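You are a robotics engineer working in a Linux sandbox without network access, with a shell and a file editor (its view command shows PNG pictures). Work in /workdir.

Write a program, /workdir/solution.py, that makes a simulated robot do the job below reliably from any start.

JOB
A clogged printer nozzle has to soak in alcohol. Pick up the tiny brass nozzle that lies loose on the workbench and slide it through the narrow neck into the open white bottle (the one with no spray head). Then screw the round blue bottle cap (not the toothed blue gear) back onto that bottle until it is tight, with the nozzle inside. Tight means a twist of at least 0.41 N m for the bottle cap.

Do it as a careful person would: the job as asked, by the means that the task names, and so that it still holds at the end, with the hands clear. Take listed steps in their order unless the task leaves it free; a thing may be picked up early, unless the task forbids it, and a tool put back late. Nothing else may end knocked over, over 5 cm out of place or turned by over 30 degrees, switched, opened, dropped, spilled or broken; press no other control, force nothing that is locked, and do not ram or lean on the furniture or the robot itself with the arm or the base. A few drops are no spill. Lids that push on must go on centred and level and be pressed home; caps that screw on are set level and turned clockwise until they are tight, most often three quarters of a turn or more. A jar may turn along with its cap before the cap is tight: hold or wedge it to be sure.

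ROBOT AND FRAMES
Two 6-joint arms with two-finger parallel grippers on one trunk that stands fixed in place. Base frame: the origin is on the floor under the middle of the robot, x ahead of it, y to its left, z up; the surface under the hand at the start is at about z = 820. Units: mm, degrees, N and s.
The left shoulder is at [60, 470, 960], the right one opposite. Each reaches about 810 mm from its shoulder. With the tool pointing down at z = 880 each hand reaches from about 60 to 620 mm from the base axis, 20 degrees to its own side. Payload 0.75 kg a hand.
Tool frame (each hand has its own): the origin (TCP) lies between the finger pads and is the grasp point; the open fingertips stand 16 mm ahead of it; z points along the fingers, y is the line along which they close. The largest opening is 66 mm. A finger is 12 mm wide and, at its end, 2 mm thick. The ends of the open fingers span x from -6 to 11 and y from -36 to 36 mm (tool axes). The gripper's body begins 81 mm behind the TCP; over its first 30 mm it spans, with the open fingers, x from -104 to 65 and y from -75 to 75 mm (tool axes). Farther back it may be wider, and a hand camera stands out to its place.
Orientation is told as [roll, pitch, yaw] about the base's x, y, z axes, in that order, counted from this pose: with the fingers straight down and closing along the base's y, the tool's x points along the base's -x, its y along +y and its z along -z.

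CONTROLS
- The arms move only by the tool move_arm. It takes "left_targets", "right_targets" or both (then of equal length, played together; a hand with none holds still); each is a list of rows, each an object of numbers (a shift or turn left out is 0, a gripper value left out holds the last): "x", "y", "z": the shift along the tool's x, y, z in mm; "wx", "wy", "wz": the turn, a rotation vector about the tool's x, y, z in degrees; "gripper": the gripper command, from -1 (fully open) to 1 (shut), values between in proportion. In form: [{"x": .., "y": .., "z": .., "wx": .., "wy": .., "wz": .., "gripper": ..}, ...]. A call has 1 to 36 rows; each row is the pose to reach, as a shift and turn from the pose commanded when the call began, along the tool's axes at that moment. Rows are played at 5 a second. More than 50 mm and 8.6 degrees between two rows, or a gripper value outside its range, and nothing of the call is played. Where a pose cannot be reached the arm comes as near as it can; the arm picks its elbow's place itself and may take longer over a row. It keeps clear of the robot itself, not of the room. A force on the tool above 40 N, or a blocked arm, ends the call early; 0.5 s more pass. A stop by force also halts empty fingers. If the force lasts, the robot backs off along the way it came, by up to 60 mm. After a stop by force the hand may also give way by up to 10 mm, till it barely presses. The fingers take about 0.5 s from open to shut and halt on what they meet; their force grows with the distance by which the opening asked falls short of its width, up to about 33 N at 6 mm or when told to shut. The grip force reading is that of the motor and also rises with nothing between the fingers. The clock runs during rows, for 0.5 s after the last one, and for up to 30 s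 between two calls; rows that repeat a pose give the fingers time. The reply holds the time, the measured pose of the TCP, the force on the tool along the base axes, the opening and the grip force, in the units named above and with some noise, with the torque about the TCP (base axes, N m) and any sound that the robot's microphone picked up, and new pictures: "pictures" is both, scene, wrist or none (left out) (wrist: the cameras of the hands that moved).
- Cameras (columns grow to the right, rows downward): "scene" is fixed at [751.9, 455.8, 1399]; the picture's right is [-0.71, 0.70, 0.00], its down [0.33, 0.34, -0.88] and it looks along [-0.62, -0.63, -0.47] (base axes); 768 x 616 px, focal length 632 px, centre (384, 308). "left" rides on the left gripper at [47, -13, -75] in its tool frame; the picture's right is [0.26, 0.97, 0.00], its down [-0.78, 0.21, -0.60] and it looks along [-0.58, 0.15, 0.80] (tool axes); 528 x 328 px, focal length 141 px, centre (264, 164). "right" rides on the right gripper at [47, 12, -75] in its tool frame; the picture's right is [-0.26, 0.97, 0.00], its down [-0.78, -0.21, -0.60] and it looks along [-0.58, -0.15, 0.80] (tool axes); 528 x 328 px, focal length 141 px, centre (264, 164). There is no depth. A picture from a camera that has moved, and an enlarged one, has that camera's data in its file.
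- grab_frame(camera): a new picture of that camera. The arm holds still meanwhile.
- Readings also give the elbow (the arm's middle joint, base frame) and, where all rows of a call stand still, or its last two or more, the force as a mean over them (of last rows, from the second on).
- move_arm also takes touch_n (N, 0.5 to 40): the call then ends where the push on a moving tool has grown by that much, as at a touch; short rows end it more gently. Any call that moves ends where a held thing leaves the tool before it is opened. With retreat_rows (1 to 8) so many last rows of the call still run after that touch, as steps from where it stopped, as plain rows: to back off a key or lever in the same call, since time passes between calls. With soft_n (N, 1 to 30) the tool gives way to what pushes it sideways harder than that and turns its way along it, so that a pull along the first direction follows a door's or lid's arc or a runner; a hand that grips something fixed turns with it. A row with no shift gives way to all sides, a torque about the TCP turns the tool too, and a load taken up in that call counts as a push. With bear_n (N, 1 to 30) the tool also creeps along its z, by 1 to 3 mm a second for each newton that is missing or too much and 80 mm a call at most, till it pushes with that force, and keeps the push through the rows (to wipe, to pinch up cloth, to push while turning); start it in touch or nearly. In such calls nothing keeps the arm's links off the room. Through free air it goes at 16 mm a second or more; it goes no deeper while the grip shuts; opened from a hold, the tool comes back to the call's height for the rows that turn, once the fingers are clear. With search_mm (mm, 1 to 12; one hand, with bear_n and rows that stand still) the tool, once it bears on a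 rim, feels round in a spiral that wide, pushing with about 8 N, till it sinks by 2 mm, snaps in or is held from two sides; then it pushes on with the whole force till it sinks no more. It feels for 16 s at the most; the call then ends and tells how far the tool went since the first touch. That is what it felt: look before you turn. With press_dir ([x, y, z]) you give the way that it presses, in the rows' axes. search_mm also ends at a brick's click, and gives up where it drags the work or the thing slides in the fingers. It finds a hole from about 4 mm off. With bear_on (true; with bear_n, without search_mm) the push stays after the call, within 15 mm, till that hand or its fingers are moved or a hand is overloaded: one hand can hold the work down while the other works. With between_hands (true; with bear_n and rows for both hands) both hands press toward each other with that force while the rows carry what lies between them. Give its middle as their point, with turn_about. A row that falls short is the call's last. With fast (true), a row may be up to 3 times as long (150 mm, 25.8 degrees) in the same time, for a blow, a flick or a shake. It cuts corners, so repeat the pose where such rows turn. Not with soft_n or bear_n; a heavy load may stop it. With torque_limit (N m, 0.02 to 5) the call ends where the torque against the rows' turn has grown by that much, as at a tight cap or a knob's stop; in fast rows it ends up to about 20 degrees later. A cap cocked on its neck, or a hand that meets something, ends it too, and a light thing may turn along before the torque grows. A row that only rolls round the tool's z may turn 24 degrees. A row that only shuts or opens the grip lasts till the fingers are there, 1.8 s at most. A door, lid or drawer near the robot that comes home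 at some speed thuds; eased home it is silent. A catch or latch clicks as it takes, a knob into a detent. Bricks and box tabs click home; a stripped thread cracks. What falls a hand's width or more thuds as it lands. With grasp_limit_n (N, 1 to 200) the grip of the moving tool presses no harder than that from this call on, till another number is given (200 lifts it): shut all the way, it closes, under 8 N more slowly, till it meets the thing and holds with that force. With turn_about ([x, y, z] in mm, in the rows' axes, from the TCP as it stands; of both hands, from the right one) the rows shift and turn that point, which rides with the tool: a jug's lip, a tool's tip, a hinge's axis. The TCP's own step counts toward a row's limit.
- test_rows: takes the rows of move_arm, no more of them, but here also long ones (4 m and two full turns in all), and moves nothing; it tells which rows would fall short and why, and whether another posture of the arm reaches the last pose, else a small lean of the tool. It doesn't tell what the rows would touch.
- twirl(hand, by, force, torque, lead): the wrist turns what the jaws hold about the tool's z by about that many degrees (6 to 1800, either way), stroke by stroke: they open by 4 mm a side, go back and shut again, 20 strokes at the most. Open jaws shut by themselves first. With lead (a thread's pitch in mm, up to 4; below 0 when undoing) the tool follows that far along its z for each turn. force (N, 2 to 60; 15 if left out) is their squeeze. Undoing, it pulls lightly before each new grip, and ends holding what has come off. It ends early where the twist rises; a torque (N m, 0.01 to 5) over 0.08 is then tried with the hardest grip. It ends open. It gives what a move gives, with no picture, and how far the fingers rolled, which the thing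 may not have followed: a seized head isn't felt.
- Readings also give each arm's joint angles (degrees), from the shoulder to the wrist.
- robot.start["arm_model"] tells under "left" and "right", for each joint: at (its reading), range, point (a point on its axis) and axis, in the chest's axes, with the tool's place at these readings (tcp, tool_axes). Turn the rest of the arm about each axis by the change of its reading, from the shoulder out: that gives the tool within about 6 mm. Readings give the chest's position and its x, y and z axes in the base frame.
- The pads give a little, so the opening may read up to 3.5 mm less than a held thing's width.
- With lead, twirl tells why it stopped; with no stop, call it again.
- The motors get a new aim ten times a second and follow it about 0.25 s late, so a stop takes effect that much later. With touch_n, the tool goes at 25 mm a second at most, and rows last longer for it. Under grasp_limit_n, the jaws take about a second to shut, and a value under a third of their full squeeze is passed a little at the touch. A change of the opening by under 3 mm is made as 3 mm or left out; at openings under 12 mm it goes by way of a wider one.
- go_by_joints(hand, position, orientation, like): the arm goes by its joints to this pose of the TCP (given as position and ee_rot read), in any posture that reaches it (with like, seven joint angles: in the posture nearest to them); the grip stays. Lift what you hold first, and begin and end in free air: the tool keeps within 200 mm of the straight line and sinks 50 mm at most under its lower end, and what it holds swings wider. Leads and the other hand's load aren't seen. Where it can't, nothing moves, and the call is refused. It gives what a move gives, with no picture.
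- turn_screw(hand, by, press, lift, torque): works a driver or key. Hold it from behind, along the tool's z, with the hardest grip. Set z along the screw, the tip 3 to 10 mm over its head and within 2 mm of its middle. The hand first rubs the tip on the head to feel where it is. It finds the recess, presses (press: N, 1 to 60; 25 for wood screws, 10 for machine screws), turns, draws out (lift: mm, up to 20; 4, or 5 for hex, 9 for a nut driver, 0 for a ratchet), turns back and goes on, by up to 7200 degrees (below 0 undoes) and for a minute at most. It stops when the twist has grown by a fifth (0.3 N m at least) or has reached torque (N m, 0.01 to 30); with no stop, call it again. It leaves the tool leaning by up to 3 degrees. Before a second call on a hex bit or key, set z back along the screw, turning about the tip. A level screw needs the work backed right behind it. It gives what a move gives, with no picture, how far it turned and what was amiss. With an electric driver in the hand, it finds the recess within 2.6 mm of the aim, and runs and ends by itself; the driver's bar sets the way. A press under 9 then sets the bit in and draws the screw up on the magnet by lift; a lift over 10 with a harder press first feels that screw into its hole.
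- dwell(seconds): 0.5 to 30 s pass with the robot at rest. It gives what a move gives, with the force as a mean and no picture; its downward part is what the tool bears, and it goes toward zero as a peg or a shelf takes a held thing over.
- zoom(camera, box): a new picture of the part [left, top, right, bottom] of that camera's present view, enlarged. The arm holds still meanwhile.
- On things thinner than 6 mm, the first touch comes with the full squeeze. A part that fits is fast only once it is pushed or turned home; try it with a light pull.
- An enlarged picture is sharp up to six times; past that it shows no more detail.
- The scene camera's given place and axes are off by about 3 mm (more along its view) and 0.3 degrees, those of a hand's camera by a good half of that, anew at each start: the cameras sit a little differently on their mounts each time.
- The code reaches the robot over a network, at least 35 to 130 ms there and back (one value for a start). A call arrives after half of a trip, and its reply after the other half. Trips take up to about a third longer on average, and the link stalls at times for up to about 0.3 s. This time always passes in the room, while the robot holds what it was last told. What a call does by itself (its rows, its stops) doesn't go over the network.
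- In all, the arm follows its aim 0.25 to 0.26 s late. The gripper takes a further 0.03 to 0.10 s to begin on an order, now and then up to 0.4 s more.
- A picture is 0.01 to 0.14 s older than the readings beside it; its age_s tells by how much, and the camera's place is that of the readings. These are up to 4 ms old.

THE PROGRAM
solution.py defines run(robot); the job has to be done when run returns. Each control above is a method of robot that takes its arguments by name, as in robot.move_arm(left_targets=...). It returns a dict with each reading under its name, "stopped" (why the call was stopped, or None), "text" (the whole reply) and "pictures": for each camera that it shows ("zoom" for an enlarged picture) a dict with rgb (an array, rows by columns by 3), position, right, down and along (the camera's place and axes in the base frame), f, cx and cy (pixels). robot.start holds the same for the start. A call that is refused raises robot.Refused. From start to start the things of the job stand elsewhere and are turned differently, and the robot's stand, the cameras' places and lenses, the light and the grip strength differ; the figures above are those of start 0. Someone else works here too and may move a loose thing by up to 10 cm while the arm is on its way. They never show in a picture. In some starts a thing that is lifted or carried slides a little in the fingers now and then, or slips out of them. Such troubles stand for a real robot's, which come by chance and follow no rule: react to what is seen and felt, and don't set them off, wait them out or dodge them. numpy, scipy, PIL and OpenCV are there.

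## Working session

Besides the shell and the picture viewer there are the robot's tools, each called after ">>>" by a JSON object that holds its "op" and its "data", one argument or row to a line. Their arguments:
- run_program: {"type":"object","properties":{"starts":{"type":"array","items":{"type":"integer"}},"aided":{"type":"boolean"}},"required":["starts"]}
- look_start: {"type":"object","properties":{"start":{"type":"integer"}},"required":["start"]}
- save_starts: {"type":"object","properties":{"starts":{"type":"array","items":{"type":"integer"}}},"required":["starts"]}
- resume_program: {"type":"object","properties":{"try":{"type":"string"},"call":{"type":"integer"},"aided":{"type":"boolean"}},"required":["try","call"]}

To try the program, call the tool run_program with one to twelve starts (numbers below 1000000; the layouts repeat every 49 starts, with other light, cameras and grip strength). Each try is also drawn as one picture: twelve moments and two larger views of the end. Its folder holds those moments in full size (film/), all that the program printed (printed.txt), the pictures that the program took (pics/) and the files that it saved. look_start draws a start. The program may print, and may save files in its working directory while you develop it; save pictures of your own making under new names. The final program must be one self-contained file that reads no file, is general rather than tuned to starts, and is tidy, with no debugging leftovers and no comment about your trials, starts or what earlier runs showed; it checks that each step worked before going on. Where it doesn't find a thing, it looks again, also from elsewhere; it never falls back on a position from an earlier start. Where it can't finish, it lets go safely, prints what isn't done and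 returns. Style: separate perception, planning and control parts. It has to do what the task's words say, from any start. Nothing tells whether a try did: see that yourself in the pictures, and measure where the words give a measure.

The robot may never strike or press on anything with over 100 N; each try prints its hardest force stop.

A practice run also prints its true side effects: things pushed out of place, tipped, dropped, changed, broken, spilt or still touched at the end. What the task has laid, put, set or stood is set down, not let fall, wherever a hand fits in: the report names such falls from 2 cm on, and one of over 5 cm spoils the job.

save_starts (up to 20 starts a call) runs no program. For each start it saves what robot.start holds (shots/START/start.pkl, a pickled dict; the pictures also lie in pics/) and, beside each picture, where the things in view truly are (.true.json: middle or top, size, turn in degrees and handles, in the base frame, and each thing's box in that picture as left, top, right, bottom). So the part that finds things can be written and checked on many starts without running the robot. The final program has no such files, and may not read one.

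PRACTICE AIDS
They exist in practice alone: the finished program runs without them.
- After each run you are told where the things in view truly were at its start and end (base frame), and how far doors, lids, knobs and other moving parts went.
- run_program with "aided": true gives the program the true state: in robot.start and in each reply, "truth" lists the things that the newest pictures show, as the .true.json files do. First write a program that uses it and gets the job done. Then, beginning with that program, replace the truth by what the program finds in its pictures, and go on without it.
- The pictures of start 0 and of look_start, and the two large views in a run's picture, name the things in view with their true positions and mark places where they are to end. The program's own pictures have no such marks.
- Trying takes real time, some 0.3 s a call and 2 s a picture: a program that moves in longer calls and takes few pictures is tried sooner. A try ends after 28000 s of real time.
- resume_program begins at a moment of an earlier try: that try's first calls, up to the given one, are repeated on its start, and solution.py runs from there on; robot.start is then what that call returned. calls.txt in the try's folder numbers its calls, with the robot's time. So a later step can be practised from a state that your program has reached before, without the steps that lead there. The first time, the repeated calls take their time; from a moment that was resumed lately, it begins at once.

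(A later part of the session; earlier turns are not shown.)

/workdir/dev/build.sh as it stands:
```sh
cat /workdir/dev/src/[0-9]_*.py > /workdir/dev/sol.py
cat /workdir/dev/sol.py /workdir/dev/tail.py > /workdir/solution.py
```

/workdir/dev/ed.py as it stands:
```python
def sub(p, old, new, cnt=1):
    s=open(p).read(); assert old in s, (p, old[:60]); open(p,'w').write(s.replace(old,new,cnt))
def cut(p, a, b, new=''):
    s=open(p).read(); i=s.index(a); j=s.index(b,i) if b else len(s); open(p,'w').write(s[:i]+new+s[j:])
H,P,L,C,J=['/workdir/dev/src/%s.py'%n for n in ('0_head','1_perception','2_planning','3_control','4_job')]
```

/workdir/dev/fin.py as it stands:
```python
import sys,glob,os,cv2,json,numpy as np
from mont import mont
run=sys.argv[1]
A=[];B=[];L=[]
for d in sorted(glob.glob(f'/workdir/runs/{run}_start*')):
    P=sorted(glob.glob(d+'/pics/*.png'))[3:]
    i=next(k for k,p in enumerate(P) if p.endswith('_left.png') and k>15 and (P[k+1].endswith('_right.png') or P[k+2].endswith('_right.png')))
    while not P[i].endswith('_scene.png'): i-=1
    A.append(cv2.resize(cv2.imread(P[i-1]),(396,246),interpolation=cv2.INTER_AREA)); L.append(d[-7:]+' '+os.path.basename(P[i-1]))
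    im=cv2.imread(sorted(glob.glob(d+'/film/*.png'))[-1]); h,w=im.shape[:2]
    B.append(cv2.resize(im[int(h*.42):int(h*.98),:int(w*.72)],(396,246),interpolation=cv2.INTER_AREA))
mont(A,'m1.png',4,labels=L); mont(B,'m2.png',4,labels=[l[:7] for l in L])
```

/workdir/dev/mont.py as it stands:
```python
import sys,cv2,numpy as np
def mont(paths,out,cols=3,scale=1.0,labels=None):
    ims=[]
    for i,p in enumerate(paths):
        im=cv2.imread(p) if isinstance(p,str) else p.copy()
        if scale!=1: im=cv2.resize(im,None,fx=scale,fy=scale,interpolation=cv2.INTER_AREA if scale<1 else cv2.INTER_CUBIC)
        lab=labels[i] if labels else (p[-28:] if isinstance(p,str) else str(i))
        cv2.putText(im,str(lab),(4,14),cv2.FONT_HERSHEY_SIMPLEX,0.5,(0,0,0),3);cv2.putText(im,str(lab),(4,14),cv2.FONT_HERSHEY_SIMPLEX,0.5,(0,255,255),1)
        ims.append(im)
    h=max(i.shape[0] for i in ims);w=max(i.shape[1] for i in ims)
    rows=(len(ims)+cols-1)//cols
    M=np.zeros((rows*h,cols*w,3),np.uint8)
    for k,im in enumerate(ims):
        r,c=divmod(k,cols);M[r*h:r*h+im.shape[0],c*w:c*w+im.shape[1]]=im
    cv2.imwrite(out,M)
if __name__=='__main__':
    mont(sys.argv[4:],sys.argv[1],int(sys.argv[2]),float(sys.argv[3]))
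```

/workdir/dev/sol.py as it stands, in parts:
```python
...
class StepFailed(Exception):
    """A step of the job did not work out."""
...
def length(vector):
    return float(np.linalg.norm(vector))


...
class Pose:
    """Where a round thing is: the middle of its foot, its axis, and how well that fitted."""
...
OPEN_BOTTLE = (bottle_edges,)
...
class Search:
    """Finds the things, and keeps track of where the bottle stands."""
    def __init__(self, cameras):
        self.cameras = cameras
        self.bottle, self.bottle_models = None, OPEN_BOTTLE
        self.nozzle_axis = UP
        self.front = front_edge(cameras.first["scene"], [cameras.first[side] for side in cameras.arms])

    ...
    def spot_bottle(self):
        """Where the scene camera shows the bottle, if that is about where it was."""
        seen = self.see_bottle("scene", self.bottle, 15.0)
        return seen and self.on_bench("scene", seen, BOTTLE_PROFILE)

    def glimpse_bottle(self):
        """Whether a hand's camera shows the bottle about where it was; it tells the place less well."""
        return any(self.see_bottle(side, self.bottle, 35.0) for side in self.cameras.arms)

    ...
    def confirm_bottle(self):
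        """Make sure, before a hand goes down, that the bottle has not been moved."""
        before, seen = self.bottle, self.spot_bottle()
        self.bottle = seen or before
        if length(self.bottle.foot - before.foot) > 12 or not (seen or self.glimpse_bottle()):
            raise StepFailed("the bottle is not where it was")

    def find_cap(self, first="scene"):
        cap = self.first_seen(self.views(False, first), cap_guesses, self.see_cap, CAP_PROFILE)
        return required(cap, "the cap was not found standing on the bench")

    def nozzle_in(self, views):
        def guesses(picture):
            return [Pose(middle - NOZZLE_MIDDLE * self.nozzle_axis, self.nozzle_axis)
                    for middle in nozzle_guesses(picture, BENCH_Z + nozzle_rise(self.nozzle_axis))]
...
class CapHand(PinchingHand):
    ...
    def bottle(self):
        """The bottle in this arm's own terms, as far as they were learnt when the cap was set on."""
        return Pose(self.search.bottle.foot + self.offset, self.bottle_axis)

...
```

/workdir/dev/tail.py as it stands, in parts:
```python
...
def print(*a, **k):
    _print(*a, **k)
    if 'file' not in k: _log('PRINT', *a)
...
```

View /workdir/runs/042_start45/film.png

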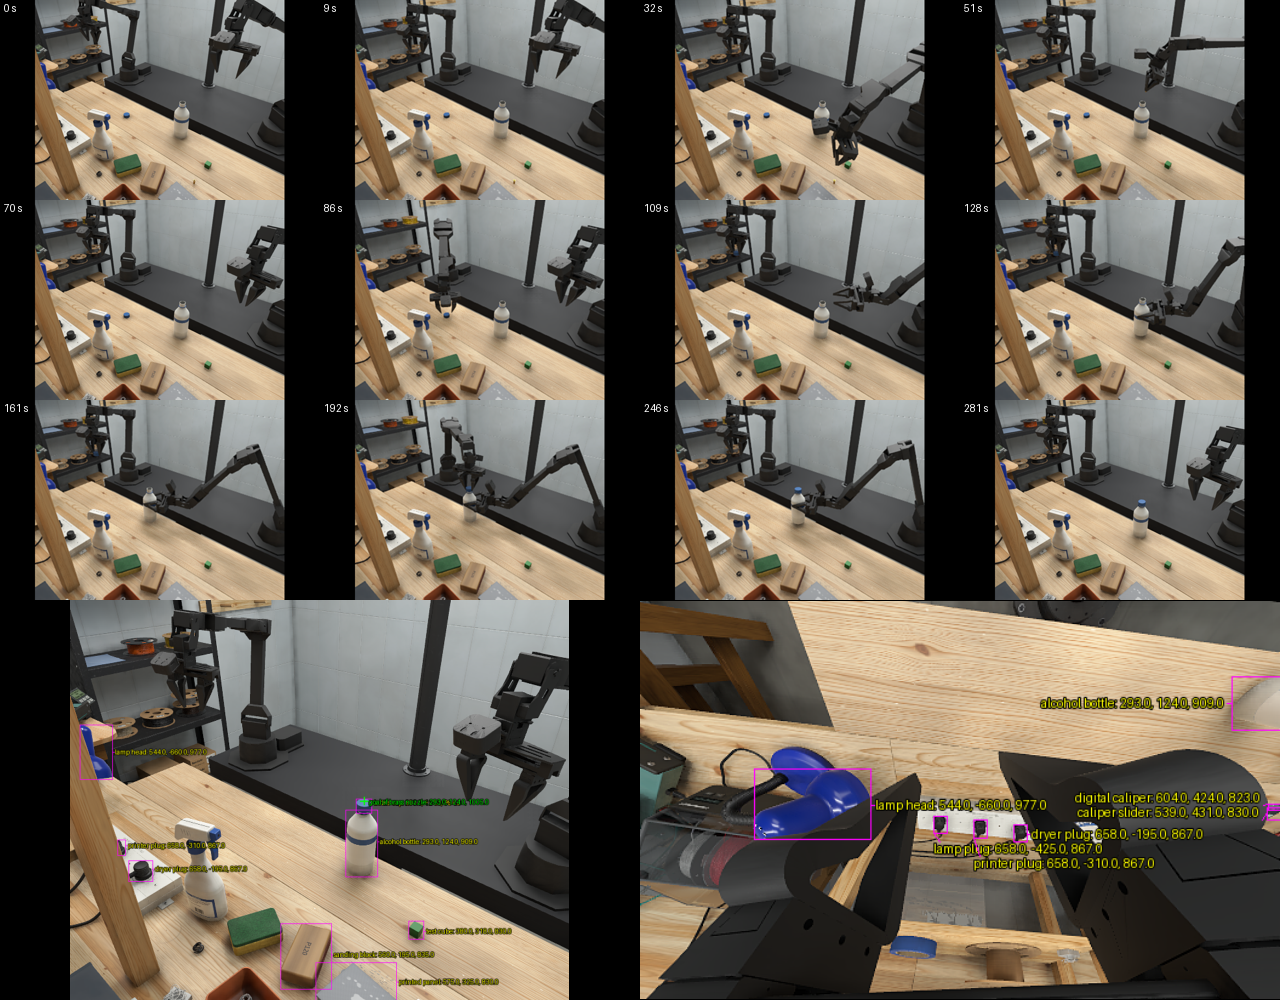

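View /workdir/runs/042_start47/film.png

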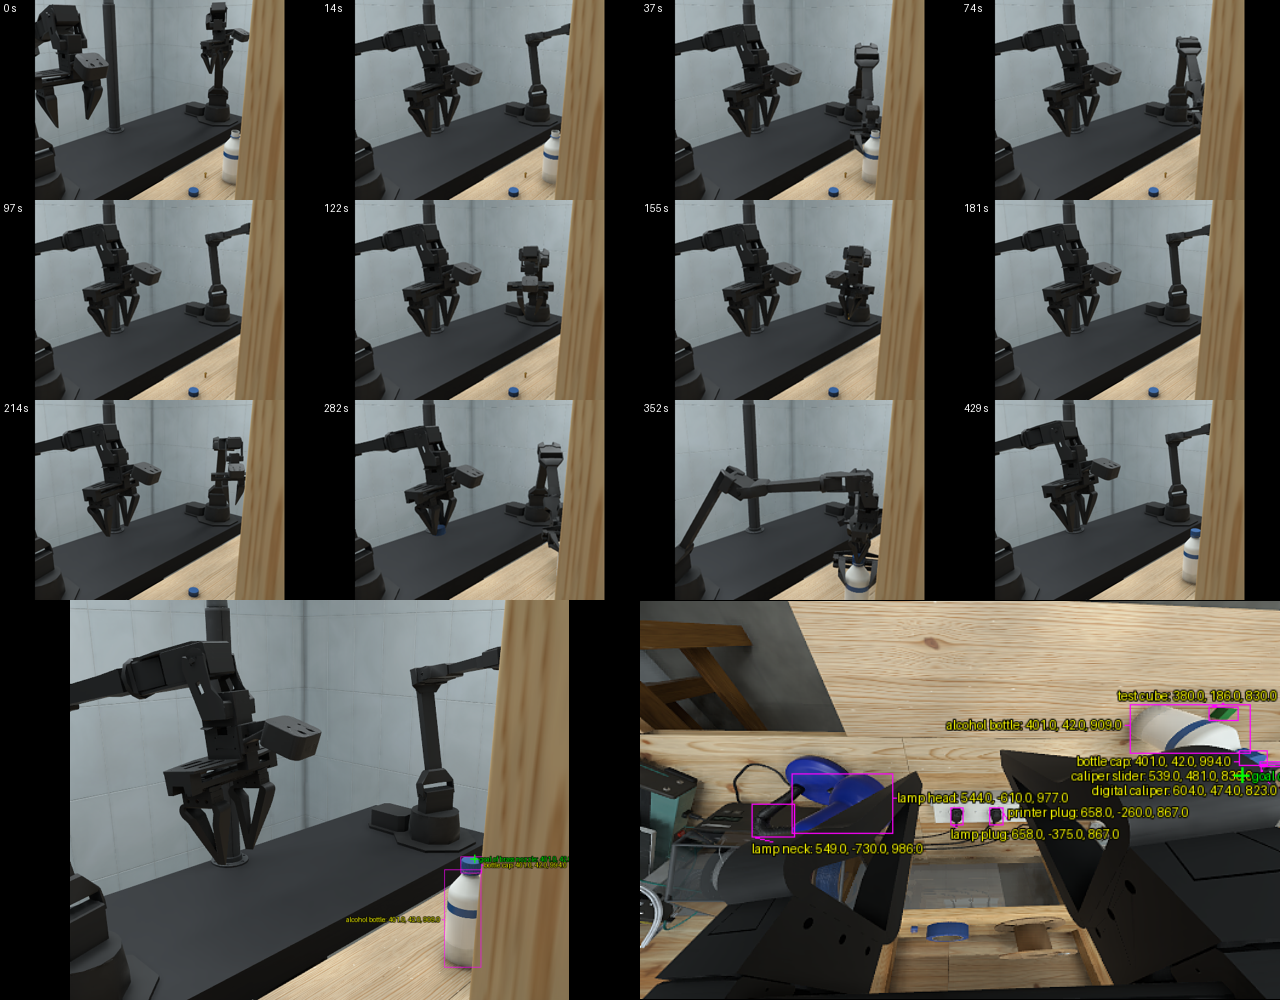

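```bash
cd /workdir/runs/042_start45/pics; cp /workdir/dev/m1.png /workdir/dev/m3.png; python - <<'E'
import sys; sys.path.insert(0,'/workdir/dev')
import cv2,numpy as np
from mont import mont
mont([cv2.resize(cv2.imread(p),(396,280)) for p in ['002_zoom.png','013_zoom.png','014_zoom.png','015_zoom.png']],'/workdir/dev/m2.png',4,labels=['002','013','014','015'])
cv2.imwrite('/workdir/dev/m1.png',np.vstack([cv2.imread('/workdir/dev/m2.png'),cv2.imread('/workdir/dev/m3.png')]))
E
```

```text
(no output)
```

View /workdir/dev/m1.png

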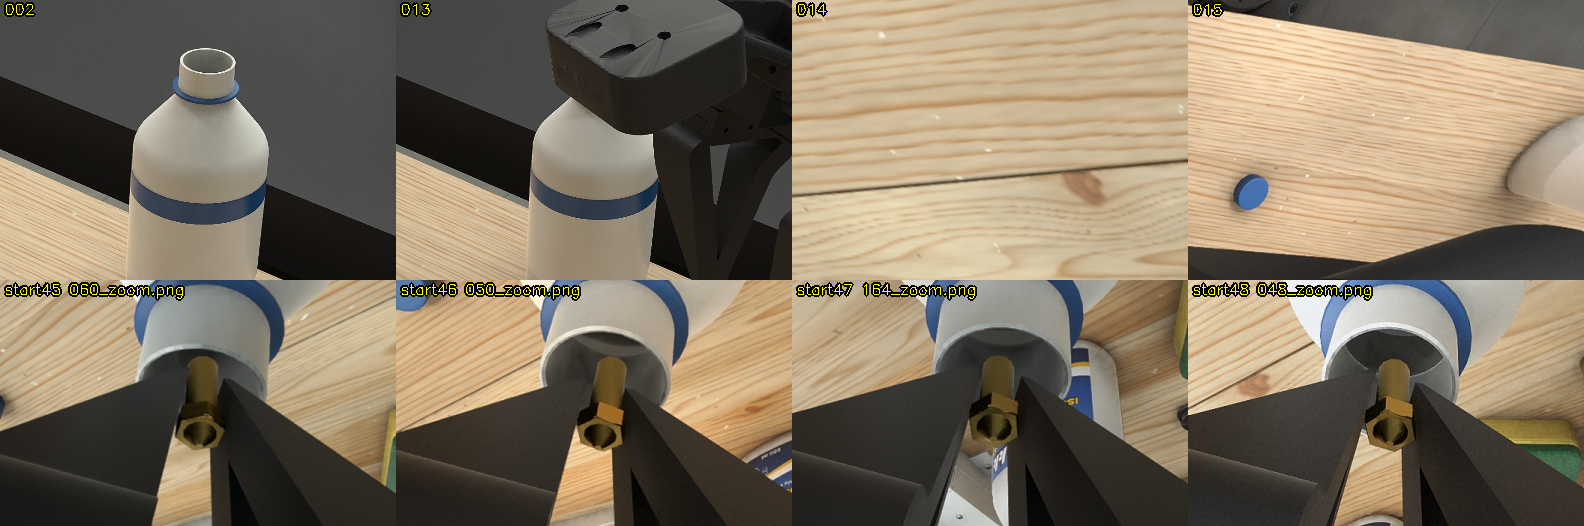

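```bash
cd /workdir/dev; cp ../solution.py sol_042.py; cat > e6.py <<'E'
from ed import *
sub(J,'''        """Make sure, before a hand goes down, that the bottle has not been moved."""
        before, seen = self.bottle, self.spot_bottle()
        self.bottle = seen or before
        if length(self.bottle.foot - before.foot) > 12 or not (seen or self.glimpse_bottle()):
            raise StepFailed("the bottle is not where it was")
''','''        """Make sure, before a hand goes down, that the bottle has not been moved.

        If it has just been missed and then found at the same place, it is the hand that hides it.
        """
        before, seen = self.bottle, self.spot_bottle()
        hidden = self.missed_at is not None and length(self.missed_at - before.foot) < 12
        self.bottle, self.missed_at = seen or before, None
        if not (seen or hidden or self.glimpse_bottle()):
            self.missed_at = before.foot
            raise StepFailed("the bottle does not show where it was")
        if length(self.bottle.foot - before.foot) > 12:
            raise StepFailed("the bottle is not where it was")
''')
sub(J,'''        self.bottle, self.bottle_models = None, OPEN_BOTTLE
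''','''        self.bottle, self.bottle_models, self.missed_at = None, OPEN_BOTTLE, None
''')
E
python e6.py; ./build.sh; cp sol.py ../solution.py; diff sol_042.py ../solution.py; python - <<'E'
import sys; sys.path.insert(0,'/workdir')
import numpy as np, solution as S
s=S.Search.__new__(S.Search); s.missed_at=None
B=lambda x: S.Pose(np.array([x,0,820.]),S.UP)
def trial(name,at,spot,glimpse):
    s.bottle=B(at); s.spot_bottle=lambda: spot; s.glimpse_bottle=lambda: glimpse
    try: s.confirm_bottle(); print(name,'-> goes on')
    except S.StepFailed as e: print(name,'->',e)
trial('seen',400,B(402),False)
trial('unseen first',400,None,False)
trial('unseen again, found at same place',401,None,False)
trial('unseen later',401,None,False)
trial('unseen again, found elsewhere',470,None,False)
trial('seen but moved',470,B(484),False)
E
```

```text
1421c1421
<         self.bottle, self.bottle_models = None, OPEN_BOTTLE
---
>         self.bottle, self.bottle_models, self.missed_at = None, OPEN_BOTTLE, None
1506c1506,1509
<         """Make sure, before a hand goes down, that the bottle has not been moved."""
---
>         """Make sure, before a hand goes down, that the bottle has not been moved.
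> 
>         If it has just been missed and then found at the same place, it is the hand that hides it.
>         """
1508,1509c1511,1516
<         self.bottle = seen or before
<         if length(self.bottle.foot - before.foot) > 12 or not (seen or self.glimpse_bottle()):
---
>         hidden = self.missed_at is not None and length(self.missed_at - before.foot) < 12
>         self.bottle, self.missed_at = seen or before, None
>         if not (seen or hidden or self.glimpse_bottle()):
>             self.missed_at = before.foot
>             raise StepFailed("the bottle does not show where it was")
>         if length(self.bottle.foot - before.foot) > 12:
seen -> goes on
unseen first -> the bottle does not show where it was
unseen again, found at same place -> goes on
unseen later -> the bottle does not show where it was
unseen again, found elsewhere -> the bottle does not show where it was
seen but moved -> the bottle is not where it was
```

>>> {"op": "run_program", "data": {
  "starts": [45,87,88,89,90,91,92,93,94,95,96,97]
}}

```text
start 45: the program ran to its end; ended at 261 s after 207 calls; force stops 0; side effects: none; picture: runs/043_start45/film.png
truly, at the start (base frame, mm): brass nozzle middle [478.0, 317.0, 830.0], turned 66.0 degrees; alcohol bottle middle [294.0, 128.0, 909.0], turned -71.0 degrees; lamp head middle [544.0, -660.0, 977.0], turned to -0.0 degrees (shut 0.0, open 60.0); test cube middle [380.0, 318.0, 830.0], turned -90.0 degrees; lamp neck middle [549.0, -780.0, 986.0], turned to -0.1 degrees (shut 0.0, open 50.0)
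truly, at the end (base frame, mm): alcohol bottle middle [296.0, 126.0, 909.0], turned -75.0 degrees; bottle cap middle [296.0, 126.0, 994.0], turned -166.0 degrees; test cube middle [380.0, 318.0, 830.0], turned -90.0 degrees; caliper slider middle [539.0, 431.0, 830.0], slid to -0.0 (shut 0.0, open 130.0); lamp head middle [544.0, -660.0, 977.0], turned to -0.0 degrees (shut 0.0, open 60.0); printed panel middle [575.0, 325.0, 830.0], turned -97.0 degrees; filament curl middle [530.0, 510.0, 827.0], turned 150.0 degrees; digital caliper middle [604.0, 424.0, 823.0], turned 0.0 degrees; lamp plug middle [658.0, -425.0, 867.0], turned -90.0 degrees; printer plug middle [658.0, -310.0, 867.0], turned -90.0 degrees; sanding block middle [560.0, 195.0, 835.0], turned 22.0 degrees; dryer plug middle [658.0, -195.0, 867.0], turned -90.0 degrees
truly, parts that move: lamp head turns from 0 (shut) to 60 (open) degrees: -0 at the start, -0 to -0 on the way, -0 at the end; lamp neck turns from 0 (shut) to 50 (open) degrees: -0.1 at the start, -0.1 to -0.1 on the way, -0.1 at the end; caliper slider slides from 0 (shut) to 130 (open) mm: -0 at the start, -0 to -0 on the way, -0 at the end; spray bottle trigger turns from 0 (shut) to 20 (open) degrees: -0 at the start, -0 to -0 on the way, -0 at the end
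Setback: the bottle does not show where it was.
The nozzle is in the bottle, and the cap is on tight.

start 87: the program ran to its end; ended at 207 s after 159 calls; force stops 0; side effects: none; picture: runs/043_start87/film.png
truly, at the start (base frame, mm): brass nozzle middle [332.0, 141.0, 830.0], turned 38.0 degrees; alcohol bottle middle [294.0, -66.0, 909.0], turned -8.0 degrees; bottle cap middle [360.0, -170.0, 828.0], turned -90.0 degrees; spray bottle trigger middle [593.0, 0.0, 1000.0], turned to -0.0 degrees (shut 0.0, open 20.0); caliper slider middle [539.0, 431.0, 830.0], slid to -0.0 (shut 0.0, open 130.0); digital caliper middle [604.0, 423.0, 823.0], turned 0.0 degrees; test cube middle [293.0, 170.0, 830.0], turned -90.0 degrees; printed panel middle [575.0, 325.0, 830.0], turned -97.0 degrees
truly, at the end (base frame, mm): alcohol bottle middle [293.0, -67.0, 909.0], turned -9.0 degrees; bottle cap middle [293.0, -67.0, 994.0], turned -127.0 degrees; test cube middle [293.0, 170.0, 830.0], turned -90.0 degrees; lamp head middle [544.0, -660.0, 977.0], turned to -0.0 degrees (shut 0.0, open 60.0); printed panel middle [575.0, 325.0, 830.0], turned -97.0 degrees; filament curl middle [530.0, 510.0, 827.0], turned 150.0 degrees; lamp plug middle [658.0, -425.0, 867.0], turned -90.0 degrees; printer plug middle [658.0, -310.0, 867.0], turned -90.0 degrees; dryer plug middle [658.0, -195.0, 867.0], turned -90.0 degrees
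truly, parts that move: spray bottle trigger turns from 0 (shut) to 20 (open) degrees: -0 at the start, -0 to -0 on the way, -0 at the end; caliper slider slides from 0 (shut) to 130 (open) mm: -0 at the start, -0 to -0 on the way, -0 at the end; lamp head turns from 0 (shut) to 60 (open) degrees: -0 at the start, -0 to -0 on the way, -0 at the end
The nozzle is in the bottle, and the cap is on tight.

start 88: the program ran to its end; ended at 336 s after 253 calls; force stops 0; side effects: none; picture: runs/043_start88/film.png
truly, at the start (base frame, mm): brass nozzle middle [339.0, 60.0, 830.0], turned 86.0 degrees; alcohol bottle middle [390.0, -25.0, 909.0], turned 92.0 degrees; bottle cap middle [360.0, -120.0, 828.0], turned -90.0 degrees; test cube middle [380.0, 295.0, 830.0], turned -90.0 degrees; spray bottle trigger middle [593.0, 50.0, 1000.0], turned to -0.0 degrees (shut 0.0, open 20.0); caliper slider middle [539.0, 481.0, 830.0], slid to -0.0 (shut 0.0, open 130.0)
truly, at the end (base frame, mm): alcohol bottle middle [389.0, -25.0, 909.0], turned 94.0 degrees; test cube middle [380.0, 295.0, 830.0], turned -90.0 degrees; lamp head middle [544.0, -610.0, 977.0], turned to -0.0 degrees (shut 0.0, open 60.0); caliper slider middle [539.0, 481.0, 830.0], slid to -0.0 (shut 0.0, open 130.0); bottle cap middle [389.0, -25.0, 994.0], turned -143.0 degrees; printed panel middle [575.0, 375.0, 830.0], turned -97.0 degrees; sanding block middle [560.0, 245.0, 835.0], turned 22.0 degrees; filament curl middle [530.0, 560.0, 827.0], turned 150.0 degrees; lamp plug middle [658.0, -375.0, 867.0], turned -90.0 degrees; digital caliper middle [604.0, 473.0, 823.0], turned 0.0 degrees; printer plug middle [658.0, -260.0, 867.0], turned -90.0 degrees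; lamp neck middle [549.0, -730.0, 986.0], turned to -0.1 degrees (shut 0.0, open 50.0); spray bottle trigger middle [593.0, 50.0, 1000.0], turned to -0.0 degrees (shut 0.0, open 20.0)
truly, parts that move: spray bottle trigger turns from 0 (shut) to 20 (open) degrees: -0 at the start, -0 to -0 on the way, -0 at the end; caliper slider slides from 0 (shut) to 130 (open) mm: -0 at the start, -0 to -0 on the way, -0 at the end; lamp head turns from 0 (shut) to 60 (open) degrees: -0 at the start, -0 to -0 on the way, -0 at the end; lamp neck turns from 0 (shut) to 50 (open) degrees: -0.1 at the start, -0.1 to -0.1 on the way, -0.1 at the end
The nozzle is in the bottle, and the cap is on tight.

start 89: the program ran to its end; ended at 268 s after 208 calls; force stops 0; side effects: none; picture: runs/043_start89/film.png
truly, at the start (base frame, mm): brass nozzle middle [512.0, 143.0, 830.0], turned -156.0 degrees; alcohol bottle middle [442.0, 8.0, 909.0], turned 122.0 degrees; bottle cap middle [410.0, -170.0, 828.0], turned -90.0 degrees; test cube middle [430.0, 289.0, 830.0], turned -90.0 degrees; spray bottle trigger middle [643.0, 0.0, 1000.0], turned to -0.0 degrees (shut 0.0, open 20.0)
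truly, at the end (base frame, mm): alcohol bottle middle [441.0, 7.0, 909.0], turned 122.0 degrees; test cube middle [430.0, 289.0, 830.0], turned -90.0 degrees; lamp head middle [594.0, -660.0, 977.0], turned to -0.0 degrees (shut 0.0, open 60.0); bottle cap middle [441.0, 7.0, 994.0], turned -175.0 degrees; sanding block middle [610.0, 195.0, 835.0], turned 22.0 degrees; lamp plug middle [708.0, -425.0, 867.0], turned -90.0 degrees; printer plug middle [708.0, -310.0, 867.0], turned -90.0 degrees
truly, parts that move: spray bottle trigger turns from 0 (shut) to 20 (open) degrees: -0 at the start, -0 to -0 on the way, -0 at the end; lamp head turns from 0 (shut) to 60 (open) degrees: -0 at the start, -0 to -0 on the way, -0 at the end; caliper slider slides from 0 (shut) to 130 (open) mm: -0 at the start, -0 to -0 on the way, -0 at the end
The nozzle is in the bottle, and the cap is on tight.

start 90: the program ran to its end; ended at 242 s after 202 calls; force stops 0; side effects: none; picture: runs/043_start90/film.png
truly, at the start (base frame, mm): brass nozzle middle [455.0, 265.0, 830.0], turned 47.0 degrees; alcohol bottle middle [380.0, 76.0, 909.0], turned 21.0 degrees; lamp head middle [544.0, -610.0, 977.0], turned to -0.0 degrees (shut 0.0, open 60.0); lamp neck middle [549.0, -730.0, 986.0], turned to -0.1 degrees (shut 0.0, open 50.0); spray bottle trigger middle [593.0, 50.0, 1000.0], turned to -0.0 degrees (shut 0.0, open 20.0); test cube middle [380.0, 400.0, 830.0], turned -90.0 degrees; sanding block middle [560.0, 245.0, 835.0], turned 22.0 degrees
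truly, at the end (base frame, mm): alcohol bottle middle [377.0, 74.0, 909.0], turned 17.0 degrees; test cube middle [380.0, 400.0, 830.0], turned -90.0 degrees; lamp head middle [544.0, -610.0, 977.0], turned to -0.0 degrees (shut 0.0, open 60.0); bottle cap middle [377.0, 74.0, 994.0], turned 168.0 degrees; caliper slider middle [539.0, 481.0, 830.0], slid to -0.0 (shut 0.0, open 130.0); printed panel middle [575.0, 375.0, 830.0], turned -97.0 degrees; sanding block middle [560.0, 245.0, 835.0], turned 22.0 degrees; filament curl middle [530.0, 560.0, 827.0], turned 150.0 degrees; lamp plug middle [658.0, -375.0, 867.0], turned -90.0 degrees; digital caliper middle [604.0, 474.0, 823.0], turned 0.0 degrees; printer plug middle [658.0, -260.0, 867.0], turned -90.0 degrees; lamp neck middle [549.0, -730.0, 986.0], turned to -0.1 degrees (shut 0.0, open 50.0); spray bottle trigger middle [593.0, 50.0, 1000.0], turned to -0.0 degrees (shut 0.0, open 20.0)
truly, parts that move: lamp head turns from 0 (shut) to 60 (open) degrees: -0 at the start, -0 to -0 on the way, -0 at the end; lamp neck turns from 0 (shut) to 50 (open) degrees: -0.1 at the start, -0.1 to -0.1 on the way, -0.1 at the end; spray bottle trigger turns from 0 (shut) to 20 (open) degrees: -0 at the start, -0 to -0 on the way, -0 at the end; caliper slider slides from 0 (shut) to 130 (open) mm: -0 at the start, -0 to -0 on the way, -0 at the end
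The nozzle is in the bottle, and the cap is on tight.

start 91: the program ran to its end; ended at 267 s after 222 calls; force stops 0; side effects: none; picture: runs/043_start91/film.png
truly, at the start (base frame, mm): brass nozzle middle [382.0, 132.0, 830.0], turned -115.0 degrees; alcohol bottle middle [508.0, 40.0, 909.0], turned -21.0 degrees; bottle cap middle [410.0, -70.0, 828.0], turned -90.0 degrees; test cube middle [323.0, 270.0, 830.0], turned -90.0 degrees; spray bottle trigger middle [643.0, 100.0, 1000.0], turned to -0.0 degrees (shut 0.0, open 20.0)
truly, at the end (base frame, mm): alcohol bottle middle [507.0, 40.0, 909.0], turned -21.0 degrees; test cube middle [323.0, 270.0, 830.0], turned -90.0 degrees; lamp head middle [594.0, -560.0, 977.0], turned to -0.0 degrees (shut 0.0, open 60.0); bottle cap middle [507.0, 40.0, 994.0], turned -139.0 degrees; sanding block middle [610.0, 295.0, 835.0], turned 22.0 degrees; printed panel middle [625.0, 425.0, 830.0], turned -97.0 degrees; caliper slider middle [589.0, 531.0, 830.0], slid to -0.0 (shut 0.0, open 130.0); lamp neck middle [599.0, -680.0, 986.0], turned to -0.1 degrees (shut 0.0, open 50.0); spray bottle trigger middle [643.0, 100.0, 1000.0], turned to -0.0 degrees (shut 0.0, open 20.0); filament curl middle [580.0, 610.0, 827.0], turned 150.0 degrees; lamp plug middle [708.0, -325.0, 867.0], turned -90.0 degrees
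truly, parts that move: spray bottle trigger turns from 0 (shut) to 20 (open) degrees: -0 at the start, -0 to -0 on the way, -0 at the end; lamp head turns from 0 (shut) to 60 (open) degrees: -0 at the start, -0 to -0 on the way, -0 at the end; caliper slider slides from 0 (shut) to 130 (open) mm: -0 at the start, -0 to -0 on the way, -0 at the end; lamp neck turns from 0 (shut) to 50 (open) degrees: -0.1 at the start, -0.1 to -0.1 on the way, -0.1 at the end
The nozzle is in the bottle, and the cap is on tight.

start 92: the program ran to its end; ended at 266 s after 205 calls; force stops 0; side effects: none; picture: runs/043_start92/film.png
truly, at the start (base frame, mm): brass nozzle middle [453.0, 183.0, 830.0], turned 20.0 degrees; alcohol bottle middle [293.0, 100.0, 909.0], turned 172.0 degrees; lamp head middle [544.0, -610.0, 977.0], turned to -0.0 degrees (shut 0.0, open 60.0); test cube middle [380.0, 321.0, 830.0], turned -90.0 degrees; lamp neck middle [549.0, -730.0, 986.0], turned to -0.1 degrees (shut 0.0, open 50.0); sanding block middle [560.0, 245.0, 835.0], turned 22.0 degrees; alcohol spray bottle middle [600.0, 20.0, 932.0], turned -76.0 degrees
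truly, at the end (base frame, mm): alcohol bottle middle [293.0, 99.0, 909.0], turned 170.0 degrees; test cube middle [380.0, 321.0, 830.0], turned -90.0 degrees; bottle cap middle [293.0, 99.0, 994.0], turned -171.0 degrees; lamp head middle [544.0, -610.0, 977.0], turned to -0.0 degrees (shut 0.0, open 60.0); caliper slider middle [539.0, 481.0, 830.0], slid to -0.0 (shut 0.0, open 130.0); printed panel middle [575.0, 375.0, 830.0], turned -97.0 degrees; sanding block middle [560.0, 245.0, 835.0], turned 22.0 degrees; filament curl middle [530.0, 560.0, 827.0], turned 150.0 degrees; lamp plug middle [658.0, -375.0, 867.0], turned -90.0 degrees; printer plug middle [658.0, -260.0, 867.0], turned -90.0 degrees; spray bottle trigger middle [593.0, 50.0, 1000.0], turned to -0.0 degrees (shut 0.0, open 20.0); lamp neck middle [549.0, -730.0, 986.0], turned to -0.1 degrees (shut 0.0, open 50.0)
truly, parts that move: lamp head turns from 0 (shut) to 60 (open) degrees: -0 at the start, -0 to -0 on the way, -0 at the end; lamp neck turns from 0 (shut) to 50 (open) degrees: -0.1 at the start, -0.1 to -0.1 on the way, -0.1 at the end; caliper slider slides from 0 (shut) to 130 (open) mm: -0 at the start, -0 to -0 on the way, -0 at the end; spray bottle trigger turns from 0 (shut) to 20 (open) degrees: -0 at the start, -0 to -0 on the way, -0 at the end
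The nozzle is in the bottle, and the cap is on tight.

start 93: the program ran to its end; ended at 333 s after 257 calls; force stops 0; side effects: none; picture: runs/043_start93/film.png
truly, at the start (base frame, mm): brass nozzle middle [568.0, 211.0, 830.0], turned 102.0 degrees; alcohol bottle middle [543.0, -45.0, 909.0], turned 145.0 degrees; bottle cap middle [460.0, -120.0, 828.0], turned -90.0 degrees; test cube middle [451.0, 220.0, 830.0], turned -90.0 degrees
truly, at the end (base frame, mm): alcohol bottle middle [549.0, -46.0, 909.0], turned 145.0 degrees; test cube middle [451.0, 220.0, 830.0], turned -90.0 degrees; lamp head middle [644.0, -610.0, 977.0], turned to -0.0 degrees (shut 0.0, open 60.0); bottle cap middle [549.0, -46.0, 994.0], turned -153.0 degrees; caliper slider middle [639.0, 481.0, 830.0], slid to -0.0 (shut 0.0, open 130.0); printed panel middle [675.0, 375.0, 830.0], turned -97.0 degrees
truly, parts that move: lamp head turns from 0 (shut) to 60 (open) degrees: -0 at the start, -0 to -0 on the way, -0 at the end; spray bottle trigger turns from 0 (shut) to 20 (open) degrees: -0 at the start, -0 to -0 on the way, -0 at the end; caliper slider slides from 0 (shut) to 130 (open) mm: -0 at the start, -0 to -0 on the way, -0 at the end
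The nozzle is in the bottle, and the cap is on tight.

start 94: the program ran to its end; ended at 268 s after 224 calls; force stops 0; side effects: none; picture: runs/043_start94/film.png
truly, at the start (base frame, mm): brass nozzle middle [478.0, 317.0, 830.0], turned 66.0 degrees; alcohol bottle middle [294.0, 128.0, 909.0], turned -71.0 degrees; lamp head middle [544.0, -660.0, 977.0], turned to -0.0 degrees (shut 0.0, open 60.0); test cube middle [380.0, 318.0, 830.0], turned -90.0 degrees; spray bottle trigger middle [593.0, 0.0, 1000.0], turned to -0.0 degrees (shut 0.0, open 20.0); lamp neck middle [549.0, -780.0, 986.0], turned to -0.1 degrees (shut 0.0, open 50.0)
truly, at the end (base frame, mm): alcohol bottle middle [293.0, 125.0, 909.0], turned -70.0 degrees; bottle cap middle [293.0, 125.0, 994.0], turned -179.0 degrees; test cube middle [380.0, 318.0, 830.0], turned -90.0 degrees; caliper slider middle [539.0, 431.0, 830.0], slid to -0.0 (shut 0.0, open 130.0); lamp head middle [544.0, -660.0, 977.0], turned to -0.0 degrees (shut 0.0, open 60.0); printed panel middle [575.0, 325.0, 830.0], turned -97.0 degrees; filament curl middle [530.0, 510.0, 827.0], turned 150.0 degrees; lamp plug middle [658.0, -425.0, 867.0], turned -90.0 degrees; digital caliper middle [604.0, 424.0, 823.0], turned 0.0 degrees; printer plug middle [658.0, -310.0, 867.0], turned -90.0 degrees; sanding block middle [560.0, 195.0, 835.0], turned 22.0 degrees; dryer plug middle [658.0, -195.0, 867.0], turned -90.0 degrees
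truly, parts that move: lamp head turns from 0 (shut) to 60 (open) degrees: -0 at the start, -0 to -0 on the way, -0 at the end; spray bottle trigger turns from 0 (shut) to 20 (open) degrees: -0 at the start, -0 to -0 on the way, -0 at the end; lamp neck turns from 0 (shut) to 50 (open) degrees: -0.1 at the start, -0.1 to -0.1 on the way, -0.1 at the end; caliper slider slides from 0 (shut) to 130 (open) mm: -0 at the start, -0 to -0 on the way, -0 at the end
The nozzle is in the bottle, and the cap is on tight.

start 95: the program ran to its end; ended at 330 s after 247 calls; force stops 0; side effects: none; picture: runs/043_start95/film.png
truly, at the start (base frame, mm): brass nozzle middle [542.0, 225.0, 830.0], turned -64.0 degrees; alcohol bottle middle [411.0, 90.0, 909.0], turned -157.0 degrees; lamp head middle [594.0, -560.0, 977.0], turned to -0.0 degrees (shut 0.0, open 60.0); lamp neck middle [599.0, -680.0, 986.0], turned to -0.1 degrees (shut 0.0, open 50.0); spray bottle trigger middle [643.0, 100.0, 1000.0], turned to -0.0 degrees (shut 0.0, open 20.0); bottle cap middle [410.0, -70.0, 828.0], turned -90.0 degrees; test cube middle [491.0, 270.0, 830.0], turned -90.0 degrees
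truly, at the end (base frame, mm): alcohol bottle middle [415.0, 95.0, 909.0], turned -154.0 degrees; bottle cap middle [415.0, 95.0, 994.0], turned -166.0 degrees; lamp head middle [594.0, -560.0, 977.0], turned to -0.0 degrees (shut 0.0, open 60.0); test cube middle [491.0, 270.0, 830.0], turned -90.0 degrees; sanding block middle [610.0, 295.0, 835.0], turned 22.0 degrees; printed panel middle [625.0, 425.0, 830.0], turned -97.0 degrees; caliper slider middle [589.0, 531.0, 830.0], slid to -0.0 (shut 0.0, open 130.0); lamp neck middle [599.0, -680.0, 986.0], turned to -0.1 degrees (shut 0.0, open 50.0); spray bottle trigger middle [643.0, 100.0, 1000.0], turned to -0.0 degrees (shut 0.0, open 20.0); lamp plug middle [708.0, -325.0, 867.0], turned -90.0 degrees
truly, parts that move: lamp head turns from 0 (shut) to 60 (open) degrees: -0 at the start, -0 to -0 on the way, -0 at the end; lamp neck turns from 0 (shut) to 50 (open) degrees: -0.1 at the start, -0.1 to -0.1 on the way, -0.1 at the end; spray bottle trigger turns from 0 (shut) to 20 (open) degrees: -0 at the start, -0 to -0 on the way, -0 at the end; caliper slider slides from 0 (shut) to 130 (open) mm: -0 at the start, -0 to -0 on the way, -0 at the end
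The nozzle is in the bottle, and the cap is on tight.

start 96: the program ran to its end; ended at 325 s after 247 calls; force stops 0; side effects: none; picture: runs/043_start96/film.png
truly, at the start (base frame, mm): brass nozzle middle [331.0, -15.0, 830.0], turned 106.0 degrees; alcohol bottle middle [402.0, 39.0, 909.0], turned -161.0 degrees; bottle cap middle [360.0, -120.0, 828.0], turned -90.0 degrees; caliper slider middle [539.0, 481.0, 830.0], slid to -0.0 (shut 0.0, open 130.0); spray bottle trigger middle [593.0, 50.0, 1000.0], turned to -0.0 degrees (shut 0.0, open 20.0); filament curl middle [530.0, 560.0, 827.0], turned 150.0 degrees; printed panel middle [575.0, 375.0, 830.0], turned -97.0 degrees; digital caliper middle [604.0, 473.0, 823.0], turned 0.0 degrees; test cube middle [380.0, 186.0, 830.0], turned -90.0 degrees
truly, at the end (base frame, mm): alcohol bottle middle [408.0, 46.0, 909.0], turned -159.0 degrees; lamp head middle [544.0, -610.0, 977.0], turned to -0.0 degrees (shut 0.0, open 60.0); test cube middle [380.0, 186.0, 830.0], turned -90.0 degrees; bottle cap middle [408.0, 46.0, 994.0], turned -162.0 degrees; caliper slider middle [539.0, 481.0, 830.0], slid to -0.0 (shut 0.0, open 130.0); printed panel middle [575.0, 375.0, 830.0], turned -97.0 degrees; sanding block middle [560.0, 245.0, 835.0], turned 22.0 degrees; filament curl middle [530.0, 560.0, 827.0], turned 150.0 degrees; lamp plug middle [658.0, -375.0, 867.0], turned -90.0 degrees; digital caliper middle [604.0, 473.0, 823.0], turned 0.0 degrees; printer plug middle [658.0, -260.0, 867.0], turned -90.0 degrees; lamp neck middle [549.0, -730.0, 986.0], turned to -0.1 degrees (shut 0.0, open 50.0); spray bottle trigger middle [593.0, 50.0, 1000.0], turned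 to -0.0 degrees (shut 0.0, open 20.0)
truly, parts that move: caliper slider slides from 0 (shut) to 130 (open) mm: -0 at the start, -0 to -0 on the way, -0 at the end; spray bottle trigger turns from 0 (shut) to 20 (open) degrees: -0 at the start, -0 to -0 on the way, -0 at the end; lamp head turns from 0 (shut) to 60 (open) degrees: -0 at the start, -0 to -0 on the way, -0 at the end; lamp neck turns from 0 (shut) to 50 (open) degrees: -0.1 at the start, -0.1 to -0.1 on the way, -0.1 at the end
The nozzle is in the bottle, and the cap is on tight.

start 97: the program ran to its end; ended at 270 s after 221 calls; force stops 0; side effects: none; picture: runs/043_start97/film.png
truly, at the start (base frame, mm): brass nozzle middle [313.0, 411.0, 830.0], turned -48.0 degrees; alcohol bottle middle [394.0, 168.0, 909.0], turned -124.0 degrees; lamp head middle [544.0, -610.0, 977.0], turned to -0.0 degrees (shut 0.0, open 60.0); test cube middle [380.0, 404.0, 830.0], turned -90.0 degrees; lamp neck middle [549.0, -730.0, 986.0], turned to -0.1 degrees (shut 0.0, open 50.0); spray bottle trigger middle [593.0, 50.0, 1000.0], turned to -0.0 degrees (shut 0.0, open 20.0); sanding block middle [560.0, 245.0, 835.0], turned 22.0 degrees
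truly, at the end (base frame, mm): alcohol bottle middle [393.0, 169.0, 909.0], turned -125.0 degrees; bottle cap middle [393.0, 169.0, 994.0], turned -165.0 degrees; test cube middle [380.0, 404.0, 830.0], turned -90.0 degrees; lamp head middle [544.0, -610.0, 977.0], turned to -0.0 degrees (shut 0.0, open 60.0); caliper slider middle [539.0, 481.0, 830.0], slid to -0.0 (shut 0.0, open 130.0); printed panel middle [575.0, 375.0, 830.0], turned -97.0 degrees; sanding block middle [560.0, 245.0, 835.0], turned 22.0 degrees; filament curl middle [530.0, 560.0, 827.0], turned 150.0 degrees; digital caliper middle [604.0, 474.0, 823.0], turned 0.0 degrees; lamp plug middle [658.0, -375.0, 867.0], turned -90.0 degrees; printer plug middle [658.0, -260.0, 867.0], turned -90.0 degrees; spray bottle trigger middle [593.0, 50.0, 1000.0], turned to -0.0 degrees (shut 0.0, open 20.0); filament curl middle [645.0, 300.0, 827.0], turned -90.0 degrees; lamp neck middle [549.0, -730.0, 986.0], turned to -0.1 degrees (shut 0.0, open 50.0)
truly, parts that move: lamp head turns from 0 (shut) to 60 (open) degrees: -0 at the start, -0 to -0 on the way, -0 at the end; lamp neck turns from 0 (shut) to 50 (open) degrees: -0.1 at the start, -0.1 to -0.1 on the way, -0.1 at the end; spray bottle trigger turns from 0 (shut) to 20 (open) degrees: -0 at the start, -0 to -0 on the way, -0 at the end; caliper slider slides from 0 (shut) to 130 (open) mm: -0 at the start, -0 to -0 on the way, -0 at the end
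The nozzle is in the bottle, and the cap is on tight.
```

```bash
cd /workdir/dev; python fin.py 043; cmp sol.py ../solution.py && cmp ../solution.py ../runs/043_start97/solution.py && echo same file; awk 'length>120' ../solution.py | wc -l
```

```text
same file
0
```

View /workdir/dev/m1.png

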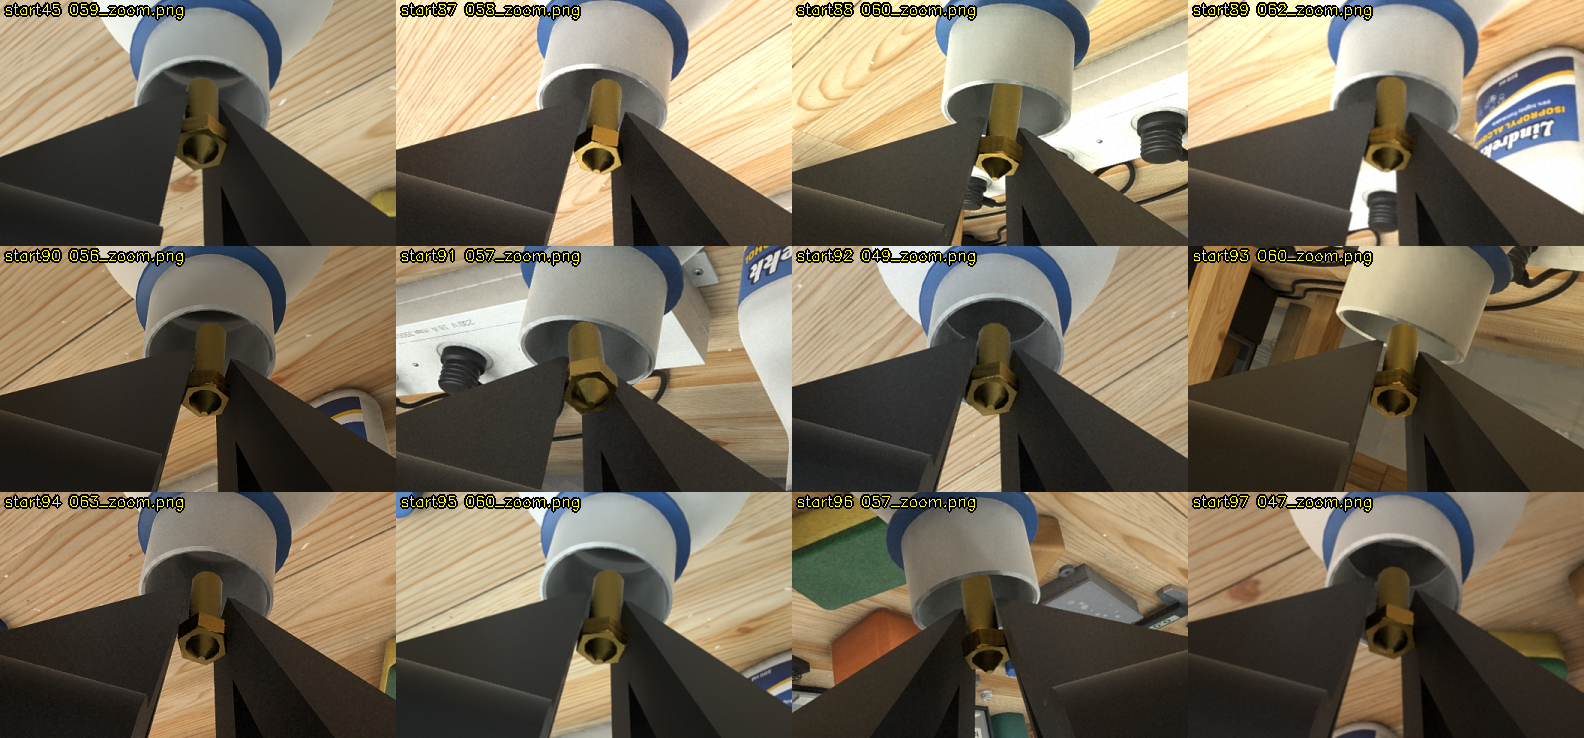

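View /workdir/dev/m2.png

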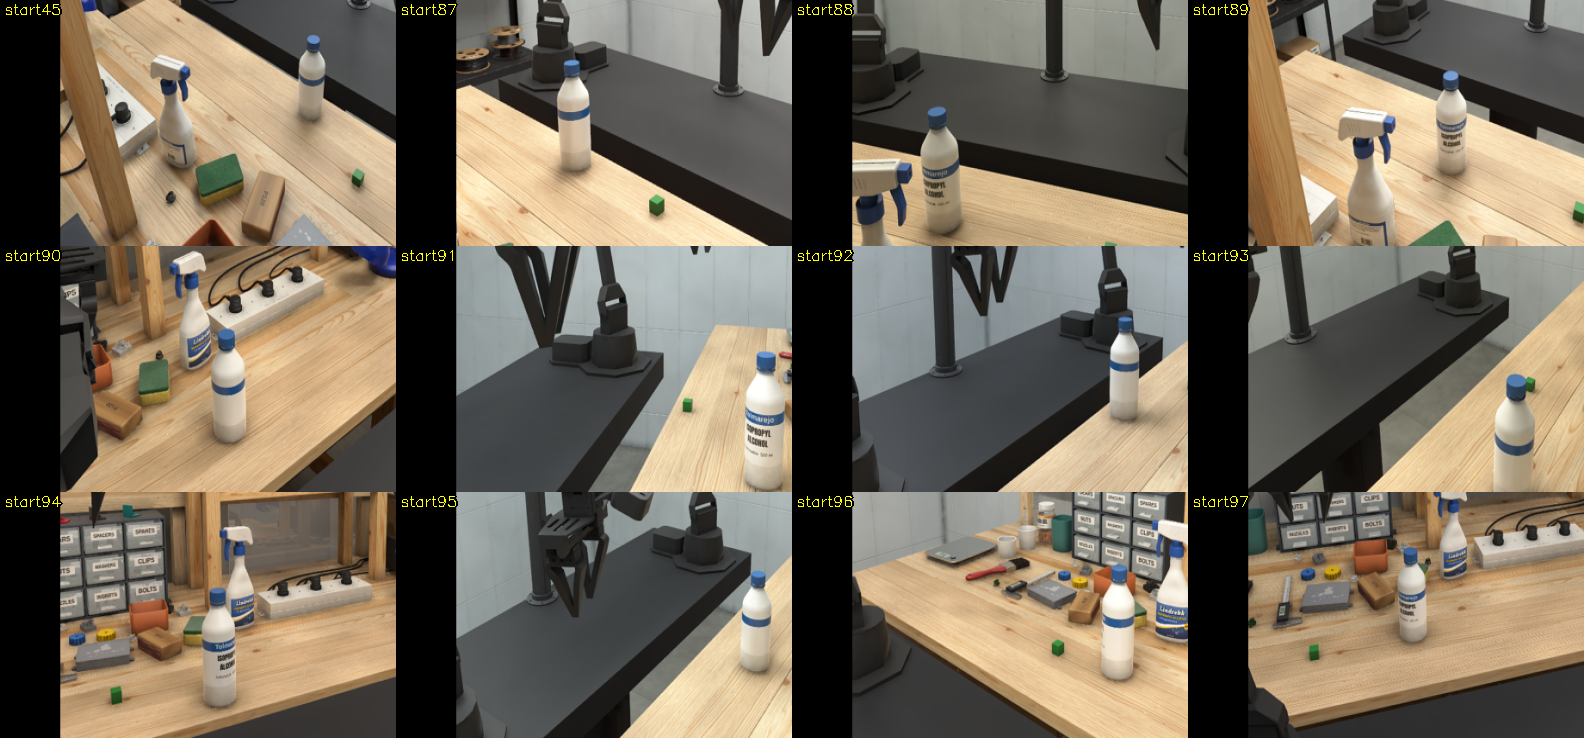

